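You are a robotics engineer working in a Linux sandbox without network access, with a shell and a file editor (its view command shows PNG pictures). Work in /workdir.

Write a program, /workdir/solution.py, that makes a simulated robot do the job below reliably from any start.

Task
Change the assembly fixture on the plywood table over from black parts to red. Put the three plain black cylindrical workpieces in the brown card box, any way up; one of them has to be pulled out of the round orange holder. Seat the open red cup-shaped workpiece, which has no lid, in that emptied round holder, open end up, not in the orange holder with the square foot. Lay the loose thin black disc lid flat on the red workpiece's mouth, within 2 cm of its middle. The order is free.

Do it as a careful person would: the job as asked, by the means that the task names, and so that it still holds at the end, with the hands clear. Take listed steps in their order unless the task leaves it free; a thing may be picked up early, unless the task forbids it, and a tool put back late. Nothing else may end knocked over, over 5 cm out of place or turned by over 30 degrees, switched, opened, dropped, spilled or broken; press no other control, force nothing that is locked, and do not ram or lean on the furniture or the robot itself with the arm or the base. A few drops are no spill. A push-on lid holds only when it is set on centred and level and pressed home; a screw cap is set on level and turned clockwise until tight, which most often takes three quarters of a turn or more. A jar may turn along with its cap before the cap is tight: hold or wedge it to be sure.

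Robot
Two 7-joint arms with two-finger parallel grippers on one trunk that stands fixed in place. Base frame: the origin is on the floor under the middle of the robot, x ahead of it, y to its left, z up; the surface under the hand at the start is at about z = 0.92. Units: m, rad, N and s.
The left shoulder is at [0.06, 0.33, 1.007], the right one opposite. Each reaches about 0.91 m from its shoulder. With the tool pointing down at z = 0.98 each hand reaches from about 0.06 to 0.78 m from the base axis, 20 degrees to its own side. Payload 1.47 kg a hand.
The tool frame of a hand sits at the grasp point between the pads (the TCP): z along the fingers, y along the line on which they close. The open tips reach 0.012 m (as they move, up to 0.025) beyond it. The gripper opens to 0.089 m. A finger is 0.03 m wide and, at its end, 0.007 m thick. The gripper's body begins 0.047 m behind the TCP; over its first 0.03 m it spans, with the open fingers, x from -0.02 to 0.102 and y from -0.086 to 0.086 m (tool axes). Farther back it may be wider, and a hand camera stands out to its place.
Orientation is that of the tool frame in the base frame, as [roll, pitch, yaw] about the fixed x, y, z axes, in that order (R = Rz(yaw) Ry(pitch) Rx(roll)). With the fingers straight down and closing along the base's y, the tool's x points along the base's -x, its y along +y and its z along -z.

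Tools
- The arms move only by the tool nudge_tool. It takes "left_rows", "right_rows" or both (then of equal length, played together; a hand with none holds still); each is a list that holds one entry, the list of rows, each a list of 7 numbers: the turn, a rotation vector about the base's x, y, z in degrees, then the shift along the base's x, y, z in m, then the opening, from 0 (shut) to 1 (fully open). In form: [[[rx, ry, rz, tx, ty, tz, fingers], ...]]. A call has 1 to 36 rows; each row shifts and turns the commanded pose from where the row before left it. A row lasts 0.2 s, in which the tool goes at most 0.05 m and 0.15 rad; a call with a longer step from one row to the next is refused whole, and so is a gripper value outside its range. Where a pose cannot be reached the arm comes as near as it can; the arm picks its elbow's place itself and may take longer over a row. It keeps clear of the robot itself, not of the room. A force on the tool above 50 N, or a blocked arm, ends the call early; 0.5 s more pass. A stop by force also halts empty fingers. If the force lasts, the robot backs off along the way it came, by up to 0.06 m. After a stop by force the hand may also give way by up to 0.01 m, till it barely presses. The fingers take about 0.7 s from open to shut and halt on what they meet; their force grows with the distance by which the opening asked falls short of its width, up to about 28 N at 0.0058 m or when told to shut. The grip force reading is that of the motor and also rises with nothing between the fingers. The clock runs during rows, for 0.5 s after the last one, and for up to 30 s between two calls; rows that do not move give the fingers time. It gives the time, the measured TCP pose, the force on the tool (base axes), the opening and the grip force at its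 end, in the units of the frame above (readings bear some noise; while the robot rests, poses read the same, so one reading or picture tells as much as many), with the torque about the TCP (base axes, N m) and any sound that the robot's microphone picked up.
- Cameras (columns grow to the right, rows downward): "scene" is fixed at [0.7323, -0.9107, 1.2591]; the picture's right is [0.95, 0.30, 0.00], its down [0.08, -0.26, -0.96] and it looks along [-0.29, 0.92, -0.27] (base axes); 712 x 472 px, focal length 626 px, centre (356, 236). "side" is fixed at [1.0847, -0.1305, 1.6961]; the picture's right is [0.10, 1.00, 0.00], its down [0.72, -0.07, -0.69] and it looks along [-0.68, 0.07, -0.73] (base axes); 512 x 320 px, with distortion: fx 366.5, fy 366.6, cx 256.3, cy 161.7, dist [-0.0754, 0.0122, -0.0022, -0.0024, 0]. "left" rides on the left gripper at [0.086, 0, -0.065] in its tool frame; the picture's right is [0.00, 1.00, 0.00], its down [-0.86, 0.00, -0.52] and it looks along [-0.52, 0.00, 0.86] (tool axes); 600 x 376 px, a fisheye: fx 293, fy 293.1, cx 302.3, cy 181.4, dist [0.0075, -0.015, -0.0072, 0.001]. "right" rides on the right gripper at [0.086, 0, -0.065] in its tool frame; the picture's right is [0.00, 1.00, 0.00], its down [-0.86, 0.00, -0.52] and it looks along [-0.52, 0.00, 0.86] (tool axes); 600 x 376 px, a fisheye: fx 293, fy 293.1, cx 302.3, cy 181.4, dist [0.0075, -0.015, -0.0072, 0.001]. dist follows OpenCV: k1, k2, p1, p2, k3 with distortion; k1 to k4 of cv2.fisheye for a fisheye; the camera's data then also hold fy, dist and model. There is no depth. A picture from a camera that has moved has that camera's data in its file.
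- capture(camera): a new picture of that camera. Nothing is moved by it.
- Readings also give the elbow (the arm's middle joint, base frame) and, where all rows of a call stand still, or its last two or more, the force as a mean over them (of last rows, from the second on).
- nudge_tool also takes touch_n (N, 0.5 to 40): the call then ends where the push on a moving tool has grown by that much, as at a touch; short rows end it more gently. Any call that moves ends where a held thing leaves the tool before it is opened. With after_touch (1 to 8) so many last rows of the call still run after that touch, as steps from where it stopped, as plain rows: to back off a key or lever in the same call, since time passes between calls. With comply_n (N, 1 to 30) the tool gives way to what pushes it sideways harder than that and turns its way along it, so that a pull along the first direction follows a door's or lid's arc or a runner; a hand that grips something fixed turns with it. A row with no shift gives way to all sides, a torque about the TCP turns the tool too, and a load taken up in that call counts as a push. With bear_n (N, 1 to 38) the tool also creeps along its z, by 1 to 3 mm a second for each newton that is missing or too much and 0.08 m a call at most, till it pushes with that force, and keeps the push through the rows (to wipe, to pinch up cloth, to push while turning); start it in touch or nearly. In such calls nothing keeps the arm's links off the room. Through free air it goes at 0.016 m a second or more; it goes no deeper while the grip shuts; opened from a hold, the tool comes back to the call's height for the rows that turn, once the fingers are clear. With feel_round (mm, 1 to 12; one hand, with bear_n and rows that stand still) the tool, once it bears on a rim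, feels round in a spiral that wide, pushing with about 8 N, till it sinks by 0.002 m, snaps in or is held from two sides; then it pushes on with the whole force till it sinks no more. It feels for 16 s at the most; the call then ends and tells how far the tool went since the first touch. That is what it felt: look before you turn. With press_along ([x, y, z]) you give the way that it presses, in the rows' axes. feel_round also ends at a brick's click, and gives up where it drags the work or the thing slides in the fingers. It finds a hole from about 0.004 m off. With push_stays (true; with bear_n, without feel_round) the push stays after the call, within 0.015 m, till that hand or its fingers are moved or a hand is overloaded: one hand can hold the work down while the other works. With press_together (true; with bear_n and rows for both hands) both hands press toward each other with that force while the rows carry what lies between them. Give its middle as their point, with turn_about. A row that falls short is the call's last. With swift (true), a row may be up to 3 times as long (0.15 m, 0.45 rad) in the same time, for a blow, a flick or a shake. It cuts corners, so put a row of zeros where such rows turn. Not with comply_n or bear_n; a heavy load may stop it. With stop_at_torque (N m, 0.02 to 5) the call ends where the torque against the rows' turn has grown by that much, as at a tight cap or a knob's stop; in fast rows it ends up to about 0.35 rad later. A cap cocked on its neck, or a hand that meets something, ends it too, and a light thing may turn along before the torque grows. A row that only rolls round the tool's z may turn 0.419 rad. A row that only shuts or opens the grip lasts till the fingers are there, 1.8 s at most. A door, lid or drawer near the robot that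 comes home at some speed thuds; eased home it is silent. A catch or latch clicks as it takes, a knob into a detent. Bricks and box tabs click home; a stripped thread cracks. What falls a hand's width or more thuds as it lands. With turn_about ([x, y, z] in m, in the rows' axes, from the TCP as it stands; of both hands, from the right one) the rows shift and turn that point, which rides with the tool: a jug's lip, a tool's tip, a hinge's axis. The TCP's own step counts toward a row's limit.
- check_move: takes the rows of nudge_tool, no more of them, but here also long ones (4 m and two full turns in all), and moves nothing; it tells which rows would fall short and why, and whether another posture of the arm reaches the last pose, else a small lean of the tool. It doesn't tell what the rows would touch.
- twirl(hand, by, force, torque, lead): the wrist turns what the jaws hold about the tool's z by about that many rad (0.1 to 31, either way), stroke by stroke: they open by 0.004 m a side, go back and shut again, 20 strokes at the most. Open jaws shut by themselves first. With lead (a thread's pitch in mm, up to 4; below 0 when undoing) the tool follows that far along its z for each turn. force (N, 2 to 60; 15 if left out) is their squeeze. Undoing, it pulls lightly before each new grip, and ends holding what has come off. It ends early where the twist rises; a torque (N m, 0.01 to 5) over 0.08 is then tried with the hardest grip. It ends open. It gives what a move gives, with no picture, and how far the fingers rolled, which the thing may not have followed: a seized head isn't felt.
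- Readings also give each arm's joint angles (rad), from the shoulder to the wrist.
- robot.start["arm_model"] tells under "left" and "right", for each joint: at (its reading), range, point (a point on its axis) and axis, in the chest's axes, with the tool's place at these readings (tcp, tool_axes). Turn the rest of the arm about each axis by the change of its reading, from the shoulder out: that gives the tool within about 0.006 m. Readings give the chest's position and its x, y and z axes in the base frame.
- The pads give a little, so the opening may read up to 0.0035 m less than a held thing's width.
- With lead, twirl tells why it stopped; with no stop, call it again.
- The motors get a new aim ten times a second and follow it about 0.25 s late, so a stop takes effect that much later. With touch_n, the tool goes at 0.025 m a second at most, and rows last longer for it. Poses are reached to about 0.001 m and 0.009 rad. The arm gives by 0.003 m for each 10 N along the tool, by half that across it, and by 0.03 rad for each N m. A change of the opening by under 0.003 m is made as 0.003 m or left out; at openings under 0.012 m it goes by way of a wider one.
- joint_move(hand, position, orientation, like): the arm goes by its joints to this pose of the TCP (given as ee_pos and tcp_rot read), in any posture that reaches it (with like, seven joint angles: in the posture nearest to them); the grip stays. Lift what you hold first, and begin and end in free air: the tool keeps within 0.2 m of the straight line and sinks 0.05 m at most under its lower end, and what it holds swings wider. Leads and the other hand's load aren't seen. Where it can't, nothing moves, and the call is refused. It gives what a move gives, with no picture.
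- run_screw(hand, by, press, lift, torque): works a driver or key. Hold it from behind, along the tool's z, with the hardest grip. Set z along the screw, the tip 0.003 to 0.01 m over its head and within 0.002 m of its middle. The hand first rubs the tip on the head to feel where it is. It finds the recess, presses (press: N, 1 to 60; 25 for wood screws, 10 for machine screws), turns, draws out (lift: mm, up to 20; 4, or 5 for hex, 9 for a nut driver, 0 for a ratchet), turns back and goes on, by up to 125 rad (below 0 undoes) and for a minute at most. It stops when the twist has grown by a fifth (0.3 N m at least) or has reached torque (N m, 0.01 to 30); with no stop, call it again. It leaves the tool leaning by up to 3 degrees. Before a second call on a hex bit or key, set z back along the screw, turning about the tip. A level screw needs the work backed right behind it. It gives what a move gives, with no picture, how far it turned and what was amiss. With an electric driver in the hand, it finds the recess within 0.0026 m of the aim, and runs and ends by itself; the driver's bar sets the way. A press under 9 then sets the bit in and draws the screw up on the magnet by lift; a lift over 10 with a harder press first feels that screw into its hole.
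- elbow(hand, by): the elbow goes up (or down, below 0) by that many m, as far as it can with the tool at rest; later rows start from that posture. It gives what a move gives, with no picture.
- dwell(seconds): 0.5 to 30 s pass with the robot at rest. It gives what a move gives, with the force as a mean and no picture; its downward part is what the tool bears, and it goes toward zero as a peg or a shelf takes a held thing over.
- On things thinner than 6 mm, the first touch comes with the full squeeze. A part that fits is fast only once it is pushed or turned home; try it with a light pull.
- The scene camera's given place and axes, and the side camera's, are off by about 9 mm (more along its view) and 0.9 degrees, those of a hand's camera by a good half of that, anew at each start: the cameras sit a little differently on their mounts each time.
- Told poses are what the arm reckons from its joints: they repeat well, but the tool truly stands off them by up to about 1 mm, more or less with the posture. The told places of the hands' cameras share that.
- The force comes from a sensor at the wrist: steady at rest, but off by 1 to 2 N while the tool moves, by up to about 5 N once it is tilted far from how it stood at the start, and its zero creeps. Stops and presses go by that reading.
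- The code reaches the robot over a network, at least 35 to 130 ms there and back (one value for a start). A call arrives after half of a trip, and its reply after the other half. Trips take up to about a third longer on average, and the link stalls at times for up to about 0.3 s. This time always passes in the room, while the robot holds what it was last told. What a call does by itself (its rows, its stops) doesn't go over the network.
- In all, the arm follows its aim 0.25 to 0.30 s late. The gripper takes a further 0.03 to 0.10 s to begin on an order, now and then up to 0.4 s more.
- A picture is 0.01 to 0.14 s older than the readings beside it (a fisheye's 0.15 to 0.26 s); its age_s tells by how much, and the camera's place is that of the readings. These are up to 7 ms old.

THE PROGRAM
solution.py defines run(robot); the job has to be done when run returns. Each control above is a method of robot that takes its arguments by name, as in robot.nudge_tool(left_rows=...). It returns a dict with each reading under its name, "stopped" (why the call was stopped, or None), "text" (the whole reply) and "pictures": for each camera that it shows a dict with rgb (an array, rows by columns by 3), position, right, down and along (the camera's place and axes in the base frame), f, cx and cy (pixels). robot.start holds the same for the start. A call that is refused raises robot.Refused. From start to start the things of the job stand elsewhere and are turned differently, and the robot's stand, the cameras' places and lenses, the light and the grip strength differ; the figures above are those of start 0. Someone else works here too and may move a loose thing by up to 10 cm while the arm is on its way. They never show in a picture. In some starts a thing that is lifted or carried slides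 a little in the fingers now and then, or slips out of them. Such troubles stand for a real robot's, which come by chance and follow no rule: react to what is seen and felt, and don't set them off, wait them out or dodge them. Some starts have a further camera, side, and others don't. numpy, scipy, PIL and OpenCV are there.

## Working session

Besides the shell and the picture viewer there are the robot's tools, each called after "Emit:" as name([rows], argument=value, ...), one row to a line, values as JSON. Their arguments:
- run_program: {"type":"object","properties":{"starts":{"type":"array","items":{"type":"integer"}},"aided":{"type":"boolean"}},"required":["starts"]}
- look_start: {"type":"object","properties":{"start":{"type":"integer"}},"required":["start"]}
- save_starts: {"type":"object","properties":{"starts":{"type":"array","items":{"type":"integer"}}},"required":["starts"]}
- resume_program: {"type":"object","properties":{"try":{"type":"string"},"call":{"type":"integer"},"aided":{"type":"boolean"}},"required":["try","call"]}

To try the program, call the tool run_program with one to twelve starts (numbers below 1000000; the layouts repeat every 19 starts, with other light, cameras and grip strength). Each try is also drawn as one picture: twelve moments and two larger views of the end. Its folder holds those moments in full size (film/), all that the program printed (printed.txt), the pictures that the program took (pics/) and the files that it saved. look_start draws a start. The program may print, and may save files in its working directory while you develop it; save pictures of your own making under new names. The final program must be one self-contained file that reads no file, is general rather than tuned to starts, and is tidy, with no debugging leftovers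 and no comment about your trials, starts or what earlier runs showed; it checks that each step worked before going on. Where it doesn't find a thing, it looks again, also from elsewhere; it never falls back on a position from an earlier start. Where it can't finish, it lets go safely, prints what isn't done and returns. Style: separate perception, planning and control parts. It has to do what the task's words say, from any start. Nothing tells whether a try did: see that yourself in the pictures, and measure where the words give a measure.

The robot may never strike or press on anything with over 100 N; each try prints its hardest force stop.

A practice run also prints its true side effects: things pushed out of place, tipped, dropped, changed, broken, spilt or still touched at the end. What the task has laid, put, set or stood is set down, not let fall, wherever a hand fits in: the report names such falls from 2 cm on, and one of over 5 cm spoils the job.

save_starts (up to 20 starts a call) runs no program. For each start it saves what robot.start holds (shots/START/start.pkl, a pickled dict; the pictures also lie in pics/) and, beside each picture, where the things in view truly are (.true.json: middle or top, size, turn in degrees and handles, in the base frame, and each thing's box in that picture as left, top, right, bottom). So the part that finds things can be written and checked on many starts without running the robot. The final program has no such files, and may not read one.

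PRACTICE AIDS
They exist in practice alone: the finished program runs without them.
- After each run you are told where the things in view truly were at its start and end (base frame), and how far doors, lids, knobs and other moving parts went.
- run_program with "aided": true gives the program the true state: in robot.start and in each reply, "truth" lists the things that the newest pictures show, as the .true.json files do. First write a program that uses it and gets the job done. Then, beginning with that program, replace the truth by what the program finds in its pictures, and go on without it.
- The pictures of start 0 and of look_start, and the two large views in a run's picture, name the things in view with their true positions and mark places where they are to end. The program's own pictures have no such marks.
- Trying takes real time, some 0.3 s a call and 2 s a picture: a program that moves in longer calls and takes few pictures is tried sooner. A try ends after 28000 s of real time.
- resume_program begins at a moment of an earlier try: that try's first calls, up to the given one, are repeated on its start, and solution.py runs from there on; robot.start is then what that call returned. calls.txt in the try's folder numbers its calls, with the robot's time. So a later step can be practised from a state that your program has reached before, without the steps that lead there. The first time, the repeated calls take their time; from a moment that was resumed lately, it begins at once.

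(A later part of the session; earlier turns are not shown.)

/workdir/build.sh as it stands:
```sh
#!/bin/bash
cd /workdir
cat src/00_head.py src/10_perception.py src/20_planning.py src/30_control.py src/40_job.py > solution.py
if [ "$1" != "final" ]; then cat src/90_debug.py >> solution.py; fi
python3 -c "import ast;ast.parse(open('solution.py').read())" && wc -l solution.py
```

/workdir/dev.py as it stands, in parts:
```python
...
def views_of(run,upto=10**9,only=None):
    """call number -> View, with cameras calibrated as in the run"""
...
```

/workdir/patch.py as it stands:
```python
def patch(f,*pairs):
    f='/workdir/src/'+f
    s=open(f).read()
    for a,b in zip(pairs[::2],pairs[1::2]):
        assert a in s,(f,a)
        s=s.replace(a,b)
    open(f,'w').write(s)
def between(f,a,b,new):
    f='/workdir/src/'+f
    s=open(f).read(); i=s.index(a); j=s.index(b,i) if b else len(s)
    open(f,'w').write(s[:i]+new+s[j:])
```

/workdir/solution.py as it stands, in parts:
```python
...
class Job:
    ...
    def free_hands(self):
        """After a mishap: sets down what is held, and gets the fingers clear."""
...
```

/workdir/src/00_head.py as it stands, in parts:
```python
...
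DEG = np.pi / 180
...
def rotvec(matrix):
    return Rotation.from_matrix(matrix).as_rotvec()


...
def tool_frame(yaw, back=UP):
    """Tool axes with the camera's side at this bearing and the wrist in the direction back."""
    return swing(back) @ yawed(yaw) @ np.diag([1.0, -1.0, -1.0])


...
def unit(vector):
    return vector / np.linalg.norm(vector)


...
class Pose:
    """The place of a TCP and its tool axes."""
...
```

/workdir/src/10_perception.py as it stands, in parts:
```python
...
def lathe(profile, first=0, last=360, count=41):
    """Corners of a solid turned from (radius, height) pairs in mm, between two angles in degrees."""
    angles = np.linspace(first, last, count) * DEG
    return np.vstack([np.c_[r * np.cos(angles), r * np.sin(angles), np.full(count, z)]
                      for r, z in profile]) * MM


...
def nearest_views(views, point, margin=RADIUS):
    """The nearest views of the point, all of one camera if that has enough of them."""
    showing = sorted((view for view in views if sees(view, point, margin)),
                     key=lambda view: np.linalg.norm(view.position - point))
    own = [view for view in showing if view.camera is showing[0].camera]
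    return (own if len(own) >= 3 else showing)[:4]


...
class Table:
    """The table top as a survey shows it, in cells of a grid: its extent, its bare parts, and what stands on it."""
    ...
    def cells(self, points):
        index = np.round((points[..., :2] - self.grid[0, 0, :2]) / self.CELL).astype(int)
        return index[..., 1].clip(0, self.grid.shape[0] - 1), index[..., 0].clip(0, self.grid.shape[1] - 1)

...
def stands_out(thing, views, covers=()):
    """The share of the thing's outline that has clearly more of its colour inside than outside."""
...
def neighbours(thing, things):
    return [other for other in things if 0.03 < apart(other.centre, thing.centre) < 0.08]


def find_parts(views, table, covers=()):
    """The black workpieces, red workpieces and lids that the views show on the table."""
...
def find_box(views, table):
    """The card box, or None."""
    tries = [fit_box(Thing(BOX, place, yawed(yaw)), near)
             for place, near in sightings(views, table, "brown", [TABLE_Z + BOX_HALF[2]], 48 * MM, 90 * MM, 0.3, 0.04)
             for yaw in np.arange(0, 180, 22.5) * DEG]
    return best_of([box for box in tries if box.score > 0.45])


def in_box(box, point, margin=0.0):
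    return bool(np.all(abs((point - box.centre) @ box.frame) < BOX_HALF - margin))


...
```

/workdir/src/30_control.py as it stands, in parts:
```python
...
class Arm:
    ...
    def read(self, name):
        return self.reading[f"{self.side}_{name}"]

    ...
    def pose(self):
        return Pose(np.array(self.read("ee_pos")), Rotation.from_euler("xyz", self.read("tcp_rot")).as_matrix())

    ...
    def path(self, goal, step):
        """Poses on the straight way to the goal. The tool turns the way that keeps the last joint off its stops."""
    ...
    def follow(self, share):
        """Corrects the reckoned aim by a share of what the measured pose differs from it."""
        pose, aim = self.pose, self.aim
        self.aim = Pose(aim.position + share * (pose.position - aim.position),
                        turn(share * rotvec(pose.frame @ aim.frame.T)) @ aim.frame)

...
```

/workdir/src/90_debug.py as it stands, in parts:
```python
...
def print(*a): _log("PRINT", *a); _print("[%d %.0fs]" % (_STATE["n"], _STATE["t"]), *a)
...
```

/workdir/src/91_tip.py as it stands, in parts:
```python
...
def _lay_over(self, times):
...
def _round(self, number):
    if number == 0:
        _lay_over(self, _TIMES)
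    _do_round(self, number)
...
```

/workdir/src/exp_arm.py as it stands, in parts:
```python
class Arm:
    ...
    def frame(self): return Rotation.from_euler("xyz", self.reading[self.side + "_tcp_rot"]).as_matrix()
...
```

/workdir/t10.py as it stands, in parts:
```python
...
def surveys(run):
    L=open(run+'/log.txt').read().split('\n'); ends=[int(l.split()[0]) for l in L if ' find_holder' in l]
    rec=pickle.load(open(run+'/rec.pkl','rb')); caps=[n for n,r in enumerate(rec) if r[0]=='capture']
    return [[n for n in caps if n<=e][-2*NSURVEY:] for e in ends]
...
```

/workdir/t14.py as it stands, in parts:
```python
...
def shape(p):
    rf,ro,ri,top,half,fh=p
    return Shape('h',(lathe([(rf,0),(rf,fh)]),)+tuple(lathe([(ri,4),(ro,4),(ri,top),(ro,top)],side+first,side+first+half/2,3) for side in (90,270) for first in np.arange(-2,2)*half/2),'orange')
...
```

Emit:
run_program(starts=[1,2])

```text
start 1: the program ran to its end; ended at 655 s after 411 calls; force stops 0; side effects: none; picture: runs/012_start1/film.png
truly, at the start (base frame, m): workpiece middle [0.373, 0.196, 0.933], turned 0.0 degrees; card box top [0.545, -0.312, 0.922], turned 21.0 degrees; workpiece middle [0.399, 0.16, 0.933], turned 50.0 degrees; workpiece middle [0.645, -0.168, 0.944], turned 0.0 degrees; workpiece middle [0.487, 0.321, 0.932], turned 166.0 degrees; round holder top [0.645, -0.168, 0.932], turned 0.0 degrees; workpiece lid middle [0.532, -0.146, 0.953], turned 140.0 degrees; steep ramp block middle [0.422, -0.069, 0.944], turned -52.0 degrees; shallow ramp block middle [0.531, -0.15, 0.942], turned 140.0 degrees; card box middle [0.545, -0.312, 0.95], turned 21.0 degrees; fixture board middle [0.569, -0.076, 0.923], turned 0.0 degrees; round holder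 middle [0.645, -0.168, 0.949], turned 4.0 degrees
truly, at the end (base frame, m): workpiece middle [0.541, -0.288, 0.936], turned -27.0 degrees; card box top [0.545, -0.312, 0.922], turned 21.0 degrees; workpiece middle [0.514, -0.324, 0.936], turned 54.0 degrees; workpiece middle [0.559, -0.328, 0.936], turned 24.0 degrees; workpiece middle [0.646, -0.169, 0.944], turned -55.0 degrees; round holder top [0.645, -0.169, 0.932], turned -1.0 degrees; workpiece lid middle [0.646, -0.169, 0.959], turned -93.0 degrees; card box middle [0.545, -0.312, 0.95], turned 21.0 degrees; teach pendant raise button middle [0.765, 0.363, 0.967], slid to -0.0 (shut 0.0, open 0.003); teach pendant power button middle [0.761, 0.323, 0.967], slid to -0.0 (shut 0.0, open 0.003); shallow ramp block middle [0.531, -0.15, 0.942], turned 140.0 degrees; teach pendant stop button middle [0.755, 0.271, 0.981], slid to 0.0 (shut 0.0, open 0.008); round holder middle [0.645, -0.169, 0.949], turned 3.0 degrees; teach pendant lower button middle [0.749, 0.219, 0.967], slid to -0.0 (shut 0.0, open 0.003)
truly, parts that move: teach pendant stop button slides from 0 (shut) to 8 (open) mm: 0 at the start, 0 to 0 on the way, 0 at the end; teach pendant power button slides from 0 (shut) to 3 (open) mm: -0 at the start, -0 to -0 on the way, -0 at the end; teach pendant raise button slides from 0 (shut) to 3 (open) mm: -0 at the start, -0 to -0 on the way, -0 at the end; teach pendant lower button slides from 0 (shut) to 3 (open) mm: -0 at the start, -0 to -0 on the way, -0 at the end
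[58 99s] laid over: red w[537.7 221.6 941.8] tilt90.1@-155 yaw120.2 s0.98
[144 241s] Setback: the black workpiece is not where it was.
[222 363s] Setback: the left arm refused a move: row 5 steps farther than a row can; nothing moved.
[304 499s] Setback: the red workpiece slipped out of the fingers.
[410 655s] Done.

start 2: the program ran to its end; ended at 382 s after 241 calls; force stops 0; side effects: none; picture: runs/012_start2/film.png
truly, at the start (base frame, m): workpiece middle [0.423, 0.196, 0.933], turned 0.0 degrees; card box top [0.595, -0.312, 0.922], turned 21.0 degrees; workpiece middle [0.449, 0.16, 0.933], turned 50.0 degrees; workpiece middle [0.695, -0.168, 0.944], turned 0.0 degrees; workpiece middle [0.635, 0.241, 0.932], turned -36.0 degrees; round holder top [0.695, -0.168, 0.932], turned 0.0 degrees; workpiece lid middle [0.582, -0.146, 0.953], turned 140.0 degrees; steep ramp block middle [0.472, -0.069, 0.944], turned -52.0 degrees; shallow ramp block middle [0.581, -0.15, 0.942], turned 140.0 degrees; card box middle [0.595, -0.312, 0.95], turned 21.0 degrees; fixture board middle [0.619, -0.076, 0.923], turned 0.0 degrees; round holder middle [0.695, -0.168, 0.949], turned 4.0 degrees
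truly, at the end (base frame, m): workpiece middle [0.592, -0.288, 0.936], turned -1.0 degrees; card box top [0.595, -0.312, 0.922], turned 21.0 degrees; workpiece middle [0.564, -0.324, 0.936], turned 53.0 degrees; workpiece middle [0.609, -0.329, 0.936], turned 24.0 degrees; workpiece middle [0.694, -0.166, 0.944], turned -40.0 degrees; round holder top [0.695, -0.166, 0.932], turned 0.0 degrees; workpiece lid middle [0.694, -0.166, 0.959], turned -91.0 degrees; card box middle [0.595, -0.312, 0.95], turned 21.0 degrees; shallow ramp block middle [0.581, -0.15, 0.942], turned 140.0 degrees; teach pendant raise button middle [0.815, 0.363, 0.967], slid to -0.0 (shut 0.0, open 0.003); teach pendant power button middle [0.811, 0.323, 0.967], slid to -0.0 (shut 0.0, open 0.003); teach pendant stop button middle [0.805, 0.271, 0.981], slid to 0.0 (shut 0.0, open 0.008); round holder middle [0.695, -0.166, 0.949], turned 4.0 degrees; teach pendant lower button middle [0.799, 0.219, 0.967], slid to -0.0 (shut 0.0, open 0.003); steep ramp block middle [0.472, -0.069, 0.944], turned -52.0 degrees
truly, parts that move: teach pendant raise button slides from 0 (shut) to 3 (open) mm: -0 at the start, -0 to -0 on the way, -0 at the end; teach pendant power button slides from 0 (shut) to 3 (open) mm: -0 at the start, -0 to -0 on the way, -0 at the end; teach pendant stop button slides from 0 (shut) to 8 (open) mm: 0 at the start, 0 to 0 on the way, 0 at the end; teach pendant lower button slides from 0 (shut) to 3 (open) mm: -0 at the start, -0 to -0 on the way, -0 at the end
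[46 85s] Setback: the red workpiece is not where it was.
[241 382s] Done.
```

```bash
cd /workdir && awk '$1>=195' runs/012_start1/log.txt | grep -v -E "^ *[0-9]+ +[0-9.]+ . (settle|feel .*False)" | cut -c1-230 | head -70
```

```text
197 324.8 fit_box box[ 545.4 -312.5  950. ] tilt0.0@0 yaw20.9 s0.99
201 332.4 STOP stopped in row 7 (right hand): the force on the tool changed by as much as was asked; the commanded pose now lies on the row's line, as far along as t
201 332.4 r feel [ 0.  -0.2 11.6] -> True F [-0.4  0.4  0. ] T [ -60. -100.    0.] gap 39.4 P[ 513.6 -324.6  958.8] black[ 0.2  0.3 23.7] tilt180.0@-90 yaw17.5 s0.94
206 338.6 fit_box box[ 545.7 -312.2  950. ] tilt0.0@0 yaw20.8 s1.00
206 338.6 box_content [black[ 561.7 -329.6  935.5] tilt0.0@0 yaw0.0 s0.00, black[ 541.2 -285.9  935.5] tilt0.0@0 yaw0.0 s0.00, black[ 512.9 -324.5  935.5] tilt0.0@0 yaw0.0 s0.00]
206 338.6 choose_grip Grip(left tip yaw-155 lean-30 cost2.3)
212 349.5 refit red w[539.1 218.8 939.5] tilt90.6@-155 yaw-65.7 s0.85
212 349.5 with_mouth red w[539.1 218.8 939.5] tilt90.6@-155 yaw-65.8 s0.85
212 349.5 choose_grip Grip(left tip yaw-155 lean-30 cost2.3)
215 355.4 refit red w[540.1 219.7 939.5] tilt90.6@-155 yaw-65.8 s0.98
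219 359.2 fit_held red w[-5.3  0.9 20. ] tilt118.6@0 yaw-135.2 s0.88
219 359.2 l grip  -> None F [ 1.3  0.5 -0.6] T [-50. 150.   0.] gap 39.8 P[526.  212.3 955. ] red w[-4.9  0.  20.7] tilt119.4@0 yaw-136.0 s0.85
221 361.1 fit_held red w[-5.6  0.5 20.3] tilt118.1@0 yaw-134.8 s0.96
221 361.1 choose_rest P[518.2 122.6 947. ]
221 361.1 carry_height 1.030
222 362.6 PRINT Setback: the left arm refused a move: row 5 steps farther than a row can; nothing moved.
223 362.6 fit_held red w[-5.5  0.8 20.1] tilt117.4@0 yaw-134.1 s0.93
223 362.6 choose_rest P[521.4 110.5 955.6]
223 362.6 carry_height 1.030
226 373.9 STOP stopped in row 8 (left hand): the force on the tool changed by as much as was asked; the commanded pose now lies on the row's line, as far along as th
226 373.9 l feel [-0.2  1.3 11.6] -> True F [ 1.  -0.8  0.8] T [ 80. 100.   0.] gap 39.8 P[521.2 111.8 955.2] red w[-4.9  0.8 20.7] tilt119.4@0 yaw-136.0 s0.85
258 417.2 find_holder round[ 645.7 -168.9  926.2] tilt0.0@0 yaw-2.7 s0.90
258 417.2 find_box box[ 545.5 -312.6  950. ] tilt0.0@0 yaw21.1 s0.94
258 417.2 find_parts [lid[ 531.8 -146.3  954.7] tilt18.8@140 yaw1.5 s0.97, red w[511.1 118.5 940.2] tilt90.0@-25 yaw64.9 s0.86]
260 428.9 fit_box box[ 545.8 -312.4  950. ] tilt0.0@0 yaw21.0 s0.98
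260 428.9 box_content [black[ 561.8 -329.8  935.5] tilt0.0@0 yaw0.0 s0.00, black[ 541.3 -286.1  935.5] tilt0.0@0 yaw0.0 s0.00, black[ 513.  -324.7  935.5] tilt0.0@0 yaw0.0 s0.00]
264 436.1 holder_content []
264 436.1 fit_holder round[ 645.7 -169.   925.7] tilt0.0@0 yaw-2.8 s0.89
264 436.1 choose_grip Grip(left tip yaw-25 lean-30 cost1.6)
270 446.8 refit red w[510.8 118.3 939.7] tilt90.3@-26 yaw65.1 s0.81
270 446.8 with_mouth red w[510.8 118.3 939.7] tilt90.3@-26 yaw65.1 s0.81
270 446.8 choose_grip Grip(left tip yaw-26 lean-30 cost1.6)
273 452.5 refit red w[509.4 118.8 939.6] tilt90.3@-26 yaw65.1 s0.99
278 457.6 fit_held red w[-4.7  0.  21.2] tilt119.6@0 yaw-43.7 s0.81
278 457.6 l grip  -> None F [ 0.4 -0.2  0.2] T [20. 40. 20.] gap 39.4 P[524.  111.8 955.7] red w[-4.7  0.  21.2] tilt119.6@0 yaw-43.7 s0.81
280 459.5 fit_held red w[-4.9 -1.2 21.3] tilt119.0@0 yaw-44.2 s0.94
280 459.5 choose_rest P[514.6   5.1 947.1]
280 459.5 carry_height 1.030
284 469.9 STOP stopped in row 4 (left hand): the force on the tool changed by as much as was asked; the commanded pose now lies on the row's line, as far along as th
284 469.9 l feel [ 0.8 -1.  20. ] -> True F [ 1.   2.  -1.4] T [-360.  -70. -270.] gap 39.4 P[515.4   4.1 955.1] red w[-4.7 -1.2 21.2] tilt119.6@0 yaw-43.7 s0.81
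286 472.3 choose_grip Grip(right use yaw87 lean0 cost0.0)
292 484.1 refit red w[524.2  -9.6 938.1] tilt0.0@0 yaw0.0 s0.96
292 484.1 with_mouth red w[524.2  -9.6 938.1] tilt0.0@0 yaw0.0 s0.96
292 484.1 choose_grip Grip(right use yaw87 lean0 cost0.0)
295 488.9 refit red w[524.6 -10.1 938. ] tilt0.0@0 yaw0.0 s0.96
300 494.2 fit_held red w[-0.5  0.7 23.2] tilt178.7@4 yaw87.4 s1.00
300 494.2 r grip  -> None F [-0.7  0.3 -0.5] T [ -40. -110.  -10.] gap 39.4 P[523.8  -9.3 961.3] red w[-0.3  0.  23.2] tilt179.9@39 yaw87.4 s0.96
302 496.1 fit_held red w[-0.5  0.8 23.1] tilt177.8@2 yaw87.4 s1.00
302 496.1 carry_height 1.030
304 498.7 STOP stopped in row 4 (right hand): the held thing left the tool; the commanded pose is now the measured one
304 498.7 PRINT Setback: the red workpiece slipped out of the fingers.
337 542.5 find_holder round[ 645.6 -169.4  926.5] tilt0.0@0 yaw176.9 s0.92
337 542.5 find_box box[ 545.4 -312.4  950. ] tilt0.0@0 yaw21.0 s0.87
337 542.5 find_parts [lid[ 531.9 -146.9  955.1] tilt19.1@140 yaw1.5 s0.97, red w[557.7 -64.8 938.9] tilt0.0@0 yaw0.0 s0.90]
339 552.7 fit_box box[ 545.9 -312.5  950. ] tilt0.0@0 yaw20.9 s0.98
339 552.7 box_content [black[ 561.9 -329.9  935.5] tilt0.0@0 yaw0.0 s0.00, black[ 541.3 -286.2  935.5] tilt0.0@0 yaw0.0 s0.00, black[ 513.  -324.8  935.5] tilt0.0@0 yaw0.0 s0.00]
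343 559.8 holder_content []
343 559.8 fit_holder round[ 645.7 -168.9  925.6] tilt0.0@0 yaw177.0 s0.97
343 559.8 choose_grip Grip(right use yaw88 lean0 cost0.0)
347 564.8 refit red w[557.3 -65.4 939.7] tilt0.0@0 yaw0.0 s0.86
347 564.8 with_mouth red w[557.3 -65.4 939.7] tilt0.0@0 yaw0.0 s0.86
347 564.8 choose_grip Grip(right use yaw88 lean0 cost0.0)
350 569.5 refit red w[557.3 -65.6 939.1] tilt0.0@0 yaw0.0 s0.73
354 574.0 fit_held red w[-0.2  0.7 23.7] tilt179.2@2 yaw88.1 s1.00
354 574.0 r grip  -> None F [-0.4 -0.1 -0.1] T [ 10. -80. -10.] gap 37.8 P[557.8 -65.9 962.5] red w[ 0.5  0.  22.8] tilt179.9@168 yaw88.1 s0.86
356 575.9 fit_held red w[-0.3  1.3 23.9] tilt178.4@1 yaw88.1 s1.00
356 575.9 carry_height 1.030
359 579.0 fit_held red w[-0.7  0.6 24.1] tilt179.0@1 yaw88.1 s1.00
359 579.0 fit_holder round[ 646.  -168.9  925.6] tilt0.0@0 yaw176.5 s1.00
359 579.0 carry_height 1.030
```

View /workdir/runs/012_start1/film.png

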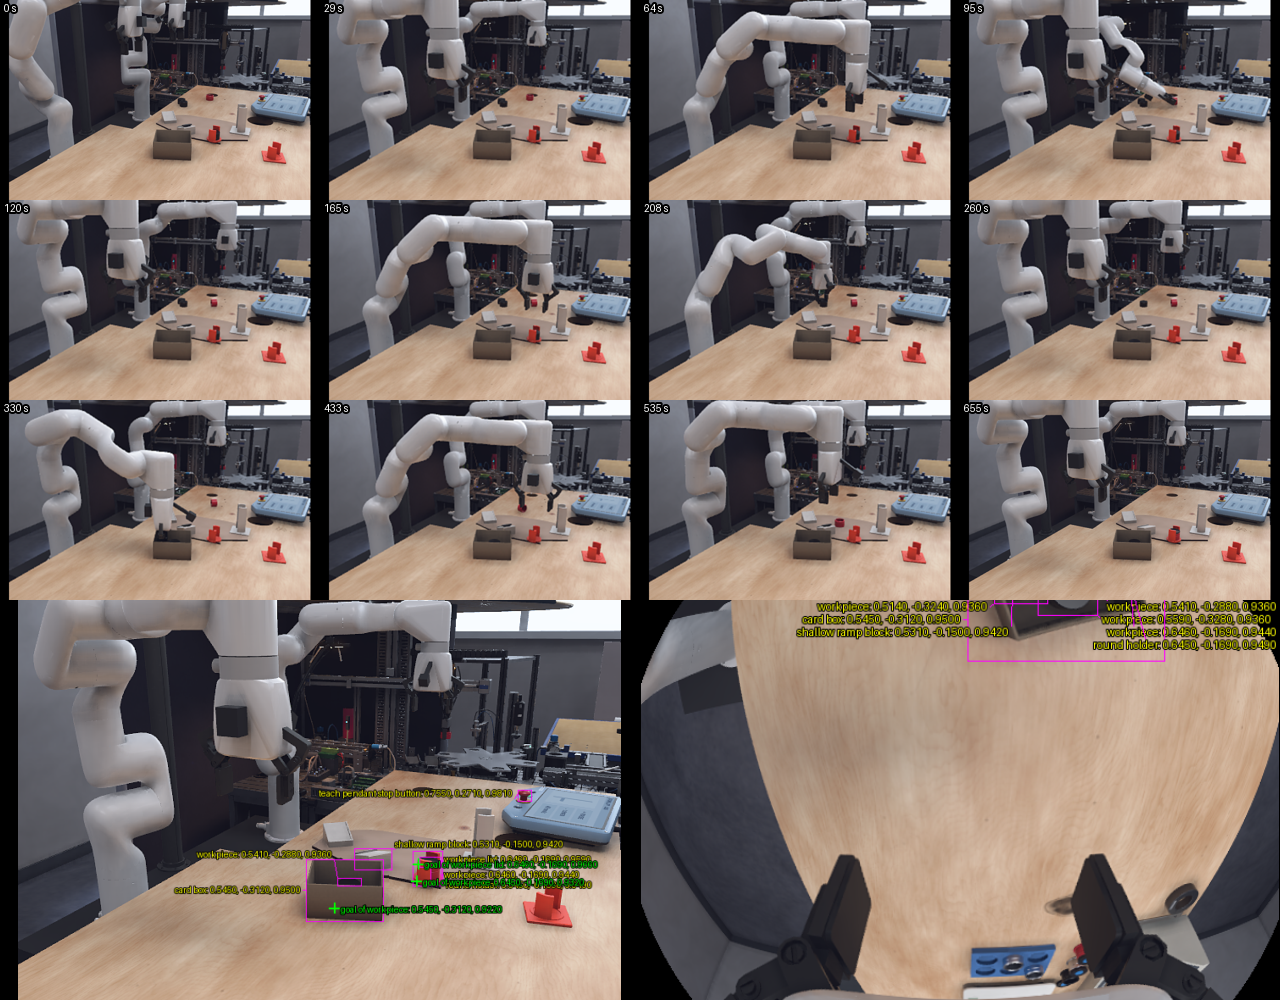

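```bash
cd /workdir && python3 - <<'E'
exec(open('patch.py').read())
between('30_control.py','        backs = [-start.frame','    def follow(','''        backs = [-start.frame[:, 2], -goal.frame[:, 2]]

        def poses(count):
            return [Pose(start.position + share * (goal.position - start.position),
                         tool_frame(np.interp(share, (0, 1), yaws), unit(backs[0] + share * (backs[1] - backs[0]))))
                    for share in np.arange(count + 1) / count]

        turning = 20 * max(np.linalg.norm(rotvec(b.frame @ a.frame.T)) for a, b in itertools.pairwise(poses(20)))
        count = max(np.linalg.norm(goal.position - start.position) / step, turning / min(0.135, 25 * step))
        return poses(int(count) + 1)[1:]

''')
E
python3 --version; sed -n 48,66p src/30_control.py
```

```text
Python 3.13.15

    def unfold(self, pose):
        """Goes to the pose by the joints, into a posture with the elbow up and the shoulder facing the work."""
        ahead, sign = heading(self.side, pose.position), outward(self.side)
        posture = [-sign * ahead, 0.2, 0, 1.4, 0, 1.3, sign * wrap(tool_yaw(pose.frame) - ahead)]
        self.command(self.robot.joint_move, hand=self.side, position=pose.position.tolist(),
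                     orientation=Rotation.from_matrix(pose.frame).as_euler("xyz").tolist(),
                     like=list(map(float, posture)))
        self.aim = self.pose

    def path(self, goal, step):
        """Poses on the straight way to the goal. The tool turns the way that keeps the last joint off its stops."""
        start = self.aim
        ahead = [heading(self.side, pose.position) for pose in (start, goal)]
        twisted = ahead[0] + outward(self.side) * self.read("joint angles")[6]
        yaws = [twisted + wrap(tool_yaw(start.frame) - twisted), ahead[1] + wrap(tool_yaw(goal.frame) - ahead[1])]
        backs = [-start.frame[:, 2], -goal.frame[:, 2]]

        def poses(count):
```

```bash
cd /workdir && python3 - <<'E'
exec(open('patch.py').read())
patch('30_control.py','''        turning = 20 * max(np.linalg.norm(rotvec(b.frame @ a.frame.T)) for a, b in itertools.pairwise(poses(20)))
''','''        frames = [pose.frame for pose in poses(20)]
        turning = 20 * max(np.linalg.norm(rotvec(after @ before.T)) for before, after in zip(frames, frames[1:]))
''')
patch('91_tip.py','''    if number == 0:
        _lay_over(self, _TIMES)''','''    if not _STATE.get("laid"):
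        self.free_hands()
        _lay_over(self, _TIMES); _STATE["laid"] = True''')
E
./build.sh && cat src/91_tip.py >> solution.py && echo "_TIMES = 2; _TWIST = 0.0; ROUNDS = 7" >> solution.py
```

```text
1531 solution.py
```

Emit:
run_program(starts=[3,0])

```text
start 3: the program ran to its end; ended at 797 s after 508 calls; force stops 0; side effects: none; picture: runs/013_start3/film.png
truly, at the start (base frame, m): workpiece middle [0.423, 0.196, 0.933], turned 0.0 degrees; card box top [0.595, -0.312, 0.922], turned 21.0 degrees; workpiece middle [0.449, 0.16, 0.933], turned 50.0 degrees; workpiece middle [0.695, -0.168, 0.944], turned 0.0 degrees; workpiece middle [0.721, 0.273, 0.932], turned 146.0 degrees; round holder top [0.695, -0.168, 0.932], turned 0.0 degrees; workpiece lid middle [0.582, -0.146, 0.953], turned 140.0 degrees; steep ramp block middle [0.472, -0.069, 0.944], turned -52.0 degrees; shallow ramp block middle [0.581, -0.15, 0.942], turned 140.0 degrees; card box middle [0.595, -0.312, 0.95], turned 21.0 degrees; fixture board middle [0.619, -0.076, 0.923], turned 0.0 degrees
truly, at the end (base frame, m): workpiece middle [0.591, -0.288, 0.936], turned -1.0 degrees; card box top [0.595, -0.312, 0.922], turned 21.0 degrees; workpiece middle [0.564, -0.324, 0.936], turned 49.0 degrees; workpiece middle [0.609, -0.328, 0.936], turned 35.0 degrees; workpiece middle [0.695, -0.167, 0.944], turned -167.0 degrees; round holder top [0.695, -0.166, 0.932], turned 0.0 degrees; workpiece lid middle [0.695, -0.166, 0.96], turned -86.0 degrees; card box middle [0.595, -0.312, 0.95], turned 21.0 degrees; shallow ramp block middle [0.58, -0.15, 0.942], turned 140.0 degrees; teach pendant raise button middle [0.815, 0.363, 0.967], slid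 to -0.0 (shut 0.0, open 0.003); teach pendant power button middle [0.811, 0.323, 0.967], slid to -0.0 (shut 0.0, open 0.003); teach pendant stop button middle [0.805, 0.271, 0.981], slid to 0.0 (shut 0.0, open 0.008); round holder middle [0.695, -0.166, 0.949], turned 4.0 degrees; teach pendant lower button middle [0.799, 0.219, 0.967], slid to -0.0 (shut 0.0, open 0.003); steep ramp block middle [0.472, -0.069, 0.944], turned -52.0 degrees
truly, parts that move: teach pendant raise button slides from 0 (shut) to 3 (open) mm: -0 at the start, -0 to -0 on the way, -0 at the end; teach pendant power button slides from 0 (shut) to 3 (open) mm: -0 at the start, -0 to -0 on the way, -0 at the end; teach pendant stop button slides from 0 (shut) to 8 (open) mm: 0 at the start, 0 to 0 on the way, 0 at the end; teach pendant lower button slides from 0 (shut) to 3 (open) mm: -0 at the start, -0 to -0 on the way, -0 at the end
[59 106s] laid over: red w[588.6 286.6 940. ] tilt90.1@153 yaw62.5 s0.99
[81 143s] laid over: red w[588.3 290.7 942.8] tilt179.6@-158 yaw132.0 s0.98
[307 490s] Setback: the hands cannot get at the red workpiece.
[402 639s] Setback: the red workpiece slipped out of the fingers.
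[508 797s] Done.

start 0: the program ran to its end; ended at 530 s after 336 calls; force stops 0; side effects: none; picture: runs/013_start0/film.png
truly, at the start (base frame, m): workpiece middle [0.423, 0.146, 0.933], turned 0.0 degrees; card box top [0.595, -0.362, 0.922], turned 21.0 degrees; workpiece middle [0.449, 0.11, 0.933], turned 50.0 degrees; workpiece middle [0.695, -0.218, 0.944], turned 0.0 degrees; workpiece middle [0.696, 0.182, 0.932], turned -99.0 degrees; round holder top [0.695, -0.218, 0.932], turned 0.0 degrees; workpiece lid middle [0.582, -0.196, 0.953], turned 140.0 degrees; steep ramp block middle [0.472, -0.119, 0.944], turned -52.0 degrees; shallow ramp block middle [0.581, -0.2, 0.942], turned 140.0 degrees; fixture board middle [0.619, -0.126, 0.923], turned 0.0 degrees; card box middle [0.595, -0.362, 0.95], turned 21.0 degrees
truly, at the end (base frame, m): workpiece middle [0.593, -0.341, 0.936], turned -2.0 degrees; card box top [0.595, -0.362, 0.922], turned 21.0 degrees; workpiece middle [0.564, -0.374, 0.936], turned 53.0 degrees; workpiece middle [0.609, -0.38, 0.936], turned 35.0 degrees; workpiece middle [0.695, -0.217, 0.944], turned -85.0 degrees; round holder top [0.695, -0.217, 0.932], turned -1.0 degrees; workpiece lid middle [0.695, -0.217, 0.959], turned -92.0 degrees; card box middle [0.595, -0.362, 0.95], turned 21.0 degrees; shallow ramp block middle [0.58, -0.2, 0.942], turned 140.0 degrees; round holder middle [0.695, -0.217, 0.949], turned 3.0 degrees; steep ramp block middle [0.472, -0.119, 0.944], turned -52.0 degrees; teach pendant raise button middle [0.815, 0.313, 0.967], slid to -0.0 (shut 0.0, open 0.003); teach pendant power button middle [0.811, 0.273, 0.967], slid to -0.0 (shut 0.0, open 0.003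); fixture board middle [0.619, -0.126, 0.923], turned 0.0 degrees; teach pendant stop button middle [0.805, 0.221, 0.981], slid to 0.0 (shut 0.0, open 0.008)
truly, parts that move: teach pendant raise button slides from 0 (shut) to 3 (open) mm: -0 at the start, -0 to -0 on the way, -0 at the end; teach pendant power button slides from 0 (shut) to 3 (open) mm: -0 at the start, -0 to -0 on the way, -0 at the end; teach pendant stop button slides from 0 (shut) to 8 (open) mm: 0 at the start, 0 to 0 on the way, 0 at the end; teach pendant lower button slides from 0 (shut) to 3 (open) mm: -0 at the start, -0 to -0 on the way, -0 at the end
[61 103s] laid over: red w[575.4 202.2 941.1] tilt90.1@-171 yaw98.5 s0.96
[81 136s] laid over: red w[574.  202.1 942.1] tilt179.9@152 yaw152.1 s0.86
[232 379s] Setback: the red workpiece is not where it was.
[336 530s] Done.
```

```bash
cd /workdir && awk '$1>=195 && $1<=410' runs/013_start3/log.txt | grep -E "choose_grip|with_mouth|choose_rest|PRINT|find_parts|True" | cut -c1-200 | sed -E 's/F \[.*gap/gap/' ; echo; awk '$1>=195 && $1<=300' runs/013_start0/log.txt | grep -E "choose_grip|refit|choose_rest|PRINT|find_parts|True" | cut -c1-200 | sed -E 's/F \[.*gap/gap/'
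```

```text
199 327.2 choose_rest P[550.4 194.8 948.9]
203 338.4 l feel [-0.3 -0.5 11.8] -> True gap 39.7 P[550.1 194.3 948.7] red w[ 3.1 -1.  23.3] tilt29.9@-0 yaw-4.7 s0.94
205 340.8 choose_grip Grip(left shift yaw-39 lean0 cost0.1)
210 349.5 with_mouth red w[566.8 179.9 939.2] tilt91.2@-38 yaw53.5 s0.85
210 349.5 choose_grip Grip(left shift yaw-38 lean0 cost0.1)
219 360.9 choose_rest P[568.1 179.8 958.2]
223 369.1 l feel [ 0.5 -0.  10.6] -> True gap 39.7 P[568.6 179.8 956.8] red w[-0.5 -0.2 18.2] tilt88.9@0 yaw-91.3 s0.85
225 371.4 choose_grip Grip(left shift yaw-17 lean0 cost0.0)
230 379.4 with_mouth red w[569.9 180.9 939.9] tilt92.9@-18 yaw81.1 s0.96
230 379.4 choose_grip Grip(left shift yaw-18 lean0 cost0.0)
240 390.8 choose_rest P[566.7 179.3 958.1]
244 398.4 l feel [-0.  -0.  12.3] -> True gap 39.7 P[566.7 179.3 958.4] red w[ 0.2 -1.  18.1] tilt87.2@0 yaw-98.5 s0.96
246 401.0 choose_grip Grip(left shift yaw-17 lean0 cost0.0)
251 408.9 with_mouth red w[570.5 180.4 940.6] tilt93.1@-17 yaw82.2 s0.87
251 408.9 choose_grip Grip(left shift yaw-17 lean0 cost0.0)
260 420.3 choose_rest P[567.2 179.5 958.7]
264 427.6 l feel [ 0.1  0.1 13. ] -> True gap 39.9 P[567.3 179.6 959.7] red w[-0.5 -0.7 18.7] tilt86.8@-0 yaw-100.3 s0.87
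266 430.2 choose_grip Grip(left shift yaw-16 lean0 cost0.0)
271 438.1 with_mouth red w[569.1 181.2 939.2] tilt90.9@-17 yaw76.7 s0.87
271 438.1 choose_grip Grip(left shift yaw-17 lean0 cost0.0)
280 449.0 choose_rest P[567.5 179.2 958.9]
284 456.8 l feel [ 0.8 -0.2 10. ] -> True gap 39.7 P[568.3 179.  956.9] red w[-0.1 -0.9 18.9] tilt88.8@0 yaw-93.9 s0.87
286 459.4 choose_grip Grip(left shift yaw-17 lean0 cost0.0)
291 467.3 with_mouth red w[568.9 180.4 938.4] tilt90.7@-17 yaw76.0 s0.88
291 467.3 choose_grip Grip(left shift yaw-17 lean0 cost0.0)
301 479.5 choose_rest P[567.8 179.3 958.2]
305 487.1 l feel [ 0.5 -0.1 10.3] -> True gap 39.7 P[568.3 179.2 956.5] red w[-0.3 -0.7 18.2] tilt89.1@-0 yaw-93.1 s0.88
307 489.8 PRINT Setback: the hands cannot get at the red workpiece.
337 529.2 find_parts [lid[ 581.7 -146.   955. ] tilt16.5@135 yaw1.1 s0.90, red w[569.5 181.2 939.2] tilt90.0@-16 yaw73.6 s0.76, black[764.2 227.5 948.6] tilt54.7@-3 yaw7.2 s0.57, black[769.2 297.8 951
343 547.8 choose_grip Grip(left shift yaw-16 lean0 cost0.0)
348 557.0 with_mouth red w[568.9 181.  939.4] tilt91.5@-17 yaw77.4 s0.87
348 557.0 choose_grip Grip(left shift yaw-17 lean0 cost0.0)
358 568.4 choose_rest P[469.  215.6 958.4]
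362 576.3 l feel [ 0.8  0.  11.9] -> True gap 39.7 P[469.8 215.6 958.3] red w[ 0.4 -0.7 18.4] tilt88.5@0 yaw-94.6 s0.87
364 578.9 choose_grip Grip(left tip yaw-15 lean-30 cost1.6)
369 586.8 with_mouth red w[470.1 217.6 938.5] tilt91.0@-16 yaw76.9 s0.88
369 586.8 choose_grip Grip(left tip yaw-16 lean-30 cost1.6)
378 598.4 choose_rest P[463.5 171.7 947.4]
382 610.0 l feel [-0.   0.9 11.9] -> True gap 39.7 P[463.5 172.6 947.3] red w[-5.2 -0.9 21.3] tilt119.1@0 yaw-30.9 s0.88
384 612.4 choose_grip Grip(right use yaw88 lean0 cost0.0)
390 624.0 with_mouth red w[460.4 158.4 931.7] tilt0.0@0 yaw0.0 s0.97
390 624.0 choose_grip Grip(right use yaw88 lean0 cost0.0)
402 639.1 PRINT Setback: the red workpiece slipped out of the fingers.

197 316.5 choose_rest P[473.1 269.3 948.9]
201 327.1 l feel [ 0.4  0.1 13. ] -> True gap 39.5 P[473.5 269.4 949.9] red w[ 3.   0.5 22.9] tilt30.1@0 yaw-40.3 s0.95
203 329.7 choose_grip Grip(left tip yaw-87 lean-30 cost2.0)
208 338.3 refit red w[476.3 246.9 940.1] tilt90.3@-86 yaw3.5 s0.76
208 338.3 choose_grip Grip(left tip yaw-86 lean-30 cost2.0)
211 343.9 refit red w[476.7 248.2 939.4] tilt90.3@-86 yaw4.0 s0.86
217 349.7 choose_rest P[549.6  78.  947.7]
221 360.2 l feel [-0.1 -0.8 14.7] -> True gap 39.1 P[549.5  77.2 950.4] red w[-5.3  0.  21.4] tilt119.5@0 yaw-88.0 s0.76
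223 362.7 choose_grip Grip(right use yaw84 lean0 cost0.0)
229 374.0 refit red w[551.   61.  933.1] tilt0.0@0 yaw0.0 s0.97
229 374.0 choose_grip Grip(right use yaw91 lean0 cost0.0)
232 378.9 refit None
232 378.9 PRINT Setback: the red workpiece is not where it was.
263 419.7 find_parts [lid[ 582.1 -196.7  954.3] tilt18.3@140 yaw1.2 s0.98, red w[529.3 121.1 932.7] tilt0.0@0 yaw0.0 s0.92]
269 436.4 choose_grip Grip(right use yaw89 lean0 cost0.0)
273 442.7 refit red w[528.7 121.2 932.5] tilt0.0@0 yaw0.0 s0.98
273 442.7 choose_grip Grip(right use yaw89 lean0 cost0.0)
276 447.9 refit red w[529.1 120.5 933.1] tilt0.0@0 yaw0.0 s0.87
294 471.6 r feel [ 0.2 -0.7 10.8] -> True gap 38.8 P[ 696.  -218.3  967.8] red w[ 0.3  0.7 23.1] tilt179.8@158 yaw88.8 s0.98
```

```bash
cd /workdir && grep -h find_parts runs/01[123]*/log.txt | tr ',' '\n' | grep -E "s0\.[0-7]" | cut -c1-120; cat dev.py t10.py t19.py
```

```text
 black[782.7 284.9 946.8] tilt39.2@-10 yaw3.3 s0.59]
 black[777.5 235.1 934.5] tilt59.3@-4 yaw15.9 s0.62]
 black[764.1 225.3 947.1] tilt55.0@-2 yaw1.1 s0.62]
 black[723.1 311.7 952.4] tilt54.9@-4 yaw17.6 s0.72
 black[717.9 341.1 964. ] tilt43.8@-6 yaw-4.6 s0.58]
 lid[768.1 228.1 947.5] tilt6.5@-160 yaw0.4 s0.56]
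 red w[569.5 181.2 939.2] tilt90.0@-16 yaw73.6 s0.76
 black[764.2 227.5 948.6] tilt54.7@-3 yaw7.2 s0.57
 black[770.  262.7 947.5] tilt28.5@-1 yaw-4.8 s0.62]
import json,glob,cv2,numpy as np,time,os
src=''.join(open(f).read() for f in ['src/00_head.py','src/10_perception.py','src/20_planning.py','src/30_control.py','src/40_job.py'])
exec(compile(src,'core','exec'))
np.set_printoptions(precision=2,suppress=True,linewidth=200)
def load(path):
    d=json.load(open(path.replace('.png','.json'))); d['rgb']=cv2.imread(path)[:,:,::-1].copy(); return d
CAM=np.array([[0,1,0],[-0.856,0,-0.517],[-0.517,0,0.856]]).T; CAM=turn(rotvec(CAM))
def mkview(path,mount,gap=0.089):
    d=load(path); Rc=np.array([d['right'],d['down'],d['along']]).T; Rt=Rc@CAM.T
    p=np.array(d['position'])-Rt@np.array([0.086,0,-0.065]); return View(d,mount,[x@Rt.T+p for x in finger_solids(gap)])
def truth(s):
    seen={}
    for f in glob.glob(f'shots/{s%19}/pics/*.true.json'):
        for t in json.load(open(f))['things']: seen[(t['name'],tuple(t.get('centre',t.get('top'))))]=t
    return seen
def draw(v,things,scale=1,crop=None):
    im=cv2.resize(v.rgb[...,::-1].astype(np.uint8),None,fx=scale,fy=scale,interpolation=cv2.INTER_CUBIC)
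    cs,_=cv2.findContours(cv2.resize(v.clear,None,fx=scale,fy=scale).astype(np.uint8),cv2.RETR_LIST,cv2.CHAIN_APPROX_NONE); cv2.drawContours(im,cs,-1,(255,128,0),1)
    for t in things:
        for p in outline(v,t)[1]:
            q=((p+0.5)*scale).astype(int)
            im[q[1],q[0]]=(0,255,0)
    if crop: im=im[crop[1]*scale:crop[3]*scale,crop[0]*scale:crop[2]*scale]
    return im
import pickle
def views_of(run,upto=10**9,only=None):
    """call number -> View, with cameras calibrated as in the run"""
    rec=pickle.load(open(run+'/rec.pkl','rb')); cams={s:Camera() for s in SHOULDER}; files={s:sorted(glob.glob(f'{run}/pics/*_{s}.png'))[1:] for s in SHOULDER}
    cache=run+'/cams.pkl'; cached=os.path.exists(cache)
    if cached:
        for s,(o,w) in pickle.load(open(cache,'rb')).items(): cams[s].offset,cams[s].wood,cams[s].calibrated=o,w,True
    count={s:0 for s in SHOULDER}; out={}; last=rec[0][2]; own={s:[] for s in SHOULDER}
    for n,(name,k,r) in enumerate(rec):
        if n>upto: break
        if name!='capture': last=r if 'left_ee_pos' in r else last; continue
        s=k['camera']; f=files[s][count[s]]; count[s]+=1
        if only is not None and n not in only and (cached or count[s]>NSURVEY): continue
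        d=dict(r['pictures'][s]); d['rgb']=cv2.imread(f)[:,:,::-1].copy()
        P=Pose(np.array(last[s+'_ee_pos']),Rotation.from_euler('xyz',last[s+'_tcp_rot']).as_matrix())
        v=View(d,cams[s],[P.to_base(x) for x in finger_solids(last[s+'_finger_gap'])]); v.tool=P; v.file=f; v.side=s; out[n]=v
        if not cached and count[s]<=NSURVEY:
            own[s].append(v)
            if count[s]==NSURVEY: calibrate(own[s])
    if not cached: pickle.dump({s:(c.offset,c.wood) for s,c in cams.items()},open(cache,'wb'))
    return out
NSURVEY=len(survey_poses('left',0))
def maps(v,keys=('black','table','red')):
    return (np.dstack([v.likeness[k] for k in keys])*255).astype(np.uint8)
def sheet(ims,cols,name='my/m.png'):
    ims=list(ims)
    while len(ims)%cols: ims.append(ims[0]*0)
    cv2.imwrite(name,np.vstack([np.hstack(ims[i:i+cols]) for i in range(0,len(ims),cols)]))
def label(im,t): cv2.putText(im,str(t),(3,14),0,0.5,(0,255,255),1); return im
# survey evaluation over recorded runs:  t10.py run[:k] ...
from dev import *
import sys
def surveys(run):
    L=open(run+'/log.txt').read().split('\n'); ends=[int(l.split()[0]) for l in L if ' find_holder' in l]
    rec=pickle.load(open(run+'/rec.pkl','rb')); caps=[n for n,r in enumerate(rec) if r[0]=='capture']
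    return [[n for n in caps if n<=e][-2*NSURVEY:] for e in ends]
if __name__=='__main__':
  tabs=[]
  for a in sys.argv[1:]:
    run,*k=a.split(':'); run=glob.glob('runs/'+run)[0]; S=surveys(run)
    for i,ns in enumerate(S):
        if k and str(i) not in k: continue
        V=views_of(run,only=set(ns)); vs=[V[n] for n in ns]; t0=time.time()
        T=Table(vs); h=find_holder(vs,T); t1=time.time()-t0; b=find_box(vs,T); t2=time.time()-t0; P=find_parts(vs,T)
        f=lambda t:'None' if t is None else '%s%s%s %.2f'%(t.shape.name[:3],(t.centre/MM).round().astype(int).tolist(),' t%d'%(t.tilt/DEG) if t.tilt>0.02 else '',t.score)
        print(run[5:],i,f(h),f(b),'|',' '.join(f(p) for p in P),'| %.0f %.0f %.0f s'%(t1,t2,time.time()-t0))
        tabs.append(np.dstack([T.extent*120,np.minimum(T.to_thing,0.08)*2500,np.minimum(T.to_mark,0.035)*7000]).astype(np.uint8).transpose(1,0,2)[::-1,::-1][::2,::2])
  sheet(tabs,4)
# candidates of all recorded surveys with their margins
import os; os.environ['OMP_NUM_THREADS']=os.environ['OPENBLAS_NUM_THREADS']='1'
from t10 import *
from multiprocessing import Pool
cv2.setNumThreads(1)
def job(a):
    run,k,ns=a
    V=views_of(run,only=set(ns)); vs=[V[n] for n in ns]; T=Table(vs)
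    heights = TABLE_Z + np.array([4, 13, 24, 35, 46, 58]) * MM; G=[]
    for colour in ('black','red'):
        for place,near in sightings(vs,T,colour,heights,16*MM,28*MM,0.3):
            g=fit_part(colour,place,near); 
            pts=lathe([(5,0),(11,0)])@swing(g.axis*np.sign(g.axis[2]+1e-9)).T+g.centre+(0 if g.shape is LID or g.tilt>1 else UP*0.0125)
            rating=[r for r in (0.4,0.5,0.6,0.7) if any(apart(p,place)<0.002 for p in blobs(vs,colour,place-0.06,place+0.06,heights,16*MM,28*MM,r))] if g.score>0.45 else []
            G.append((g.shape.name[:3],g.centre*1000,g.tilt/DEG,g.score,stands_out(g,near),colour_share(near,pts,colour),len(near),max(rating+[0.3])))
    return run[5:],k,G
if __name__=='__main__':
    jobs=[]
    for run in sorted(sum((glob.glob('runs/'+a) for a in sys.argv[1:]),[])):
        if not os.path.exists(run+'/cams.pkl'): jobs.append((run,0,surveys(run)[0]))
    with Pool(int(os.cpu_count())) as p:
        p.map(job,jobs[:0])
        jobs=[(run,k,ns) for run in sorted(sum((glob.glob('runs/'+a) for a in sys.argv[1:]),[])) for k,ns in enumerate(surveys(run))]
        R=p.map(job,jobs,chunksize=1)
    pickle.dump(R,open('my/cands.pkl','wb'))
```

```bash
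cd /workdir && nproc && cat > t23.py <<'E'
# parts found in all recorded surveys, with features; crops of the doubtful ones
import os; os.environ['OMP_NUM_THREADS']=os.environ['OPENBLAS_NUM_THREADS']='1'
from t10 import *
from multiprocessing import Pool
cv2.setNumThreads(1)
def prep(run):
    if not os.path.exists(run+'/cams.pkl'): views_of(run,only=set())
def job(a):
    run,k,ns=a
    V=views_of(run,only=set(ns)); vs=[V[n] for n in ns]; T=Table(vs); b=find_box(vs,T)
    P=[p for p in find_parts(vs,T) if not in_box(b,p.centre)]
    out=[]
    for p in P:
        near=nearest_views(vs,p.centre)
        out.append(dict(run=run,k=k,ns=ns,shape=p.shape.name[:3],centre=p.centre,frame=p.frame,score=p.score,so=stands_out(p,near,neighbours(p,P)),tilt=p.tilt/DEG,to_thing=T.to_thing[T.cells(p.centre)],near=[n for n in ns if V[n] in near],
           free=float((T.to_thing[T.cells(lathe([(34,0),(42,0),(50,0)])+p.centre)]>0).mean())))
    return out
if __name__=='__main__':
    runs=sorted(sum((glob.glob('runs/'+a) for a in sys.argv[1:]),[]))
    with Pool(int(os.cpu_count())) as p:
        p.map(prep,runs,chunksize=1)
        R=sum(p.map(job,[(run,k,ns) for run in runs for k,ns in enumerate(surveys(run))],chunksize=1),[])
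    pickle.dump(R,open('my/parts.pkl','wb'))
    print(len(R))
    for r in R:
        if r['score']<0.8 or r['centre'][0]>0.73 and r['shape']!='red': print(r['run'][5:],r['k'],r['shape'],(r['centre']*1000).round(),'t%.0f s%.2f so%.2f free%.2f'%(r['tilt'],r['score'],r['so'],r['free']))
    print('least free of good ones',sorted(round(r['free'],2) for r in R if r['score']>=0.8)[:20])
E
time python3 t23.py '009*' '01*'
```

```text
2
204
009_start7 0 bla [ 699. -170.  941.] t0 s0.58 so0.81 free0.96
009_start9 1 lid [617. -35. 929.] t3 s0.64 so1.00 free1.00
009_start9 1 bla [748. 342. 973.] t50 s0.64 so0.62 free0.67
010_start10 1 bla [766. 228. 949.] t54 s0.55 so0.73 free0.51
010_start13 1 lid [ 533. -146.  953.] t19 s0.76 so1.00 free0.87
010_start13 1 bla [ 624. -437.  931.] t0 s0.71 so1.00 free1.00
010_start14 1 lid [ 698. -166.  961.] t5 s0.73 so0.82 free0.86
010_start14 3 lid [ 697. -165.  963.] t6 s0.73 so0.82 free0.93
010_start14 4 lid [ 699. -166.  961.] t5 s0.73 so0.82 free0.89
010_start14 4 lid [ 690. -164.  973.] t5 s0.55 so0.88 free0.84
010_start15 0 bla [450. 109. 933.] t0 s0.65 so0.98 free0.83
010_start17 1 bla [790. 318. 936.] t22 s0.57 so0.64 free0.37
010_start18 0 red [545. 125. 932.] t0 s0.74 so0.97 free1.00
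010_start18 0 bla [448. 109. 933.] t5 s0.67 so0.98 free0.84
010_start18 1 bla [499. -57. 946.] t90 s0.61 so0.99 free0.93
010_start18 1 bla [770. 237. 948.] t53 s0.73 so0.64 free0.48
010_start9 0 bla [761. 342. 966.] t42 s0.66 so0.66 free0.59
010_start9 0 bla [759. 315. 966.] t43 s0.75 so0.61 free0.57
010_start9 1 bla [758. 340. 966.] t35 s0.79 so0.63 free0.59
011_start19 0 bla [783. 285. 947.] t39 s0.59 so0.71 free0.46
011_start33 0 bla [777. 235. 935.] t59 s0.62 so0.67 free0.40
011_start33 1 bla [764. 225. 947.] t55 s0.62 so0.71 free0.51
011_start35 1 bla [723. 312. 952.] t55 s0.72 so0.62 free0.50
011_start35 1 bla [718. 341. 964.] t44 s0.58 so0.72 free0.57
012_start2 1 lid [768. 228. 947.] t6 s0.56 so0.69 free0.51
013_start3 2 red [570. 181. 939.] t90 s0.76 so1.00 free1.00
013_start3 2 bla [764. 228. 949.] t55 s0.57 so0.84 free0.51
013_start3 2 bla [769. 298. 952.] t52 s0.89 so0.70 free0.50
013_start3 2 bla [770. 263. 948.] t28 s0.62 so0.88 free0.47
least free of good ones [0.5, 0.73, 0.78, 0.79, 0.8, 0.8, 0.81, 0.81, 0.81, 0.81, 0.81, 0.81, 0.81, 0.82, 0.82, 0.82, 0.82, 0.82, 0.82, 0.82]
real	3m18.535s
user	6m25.546s
sys	0m5.419s
```

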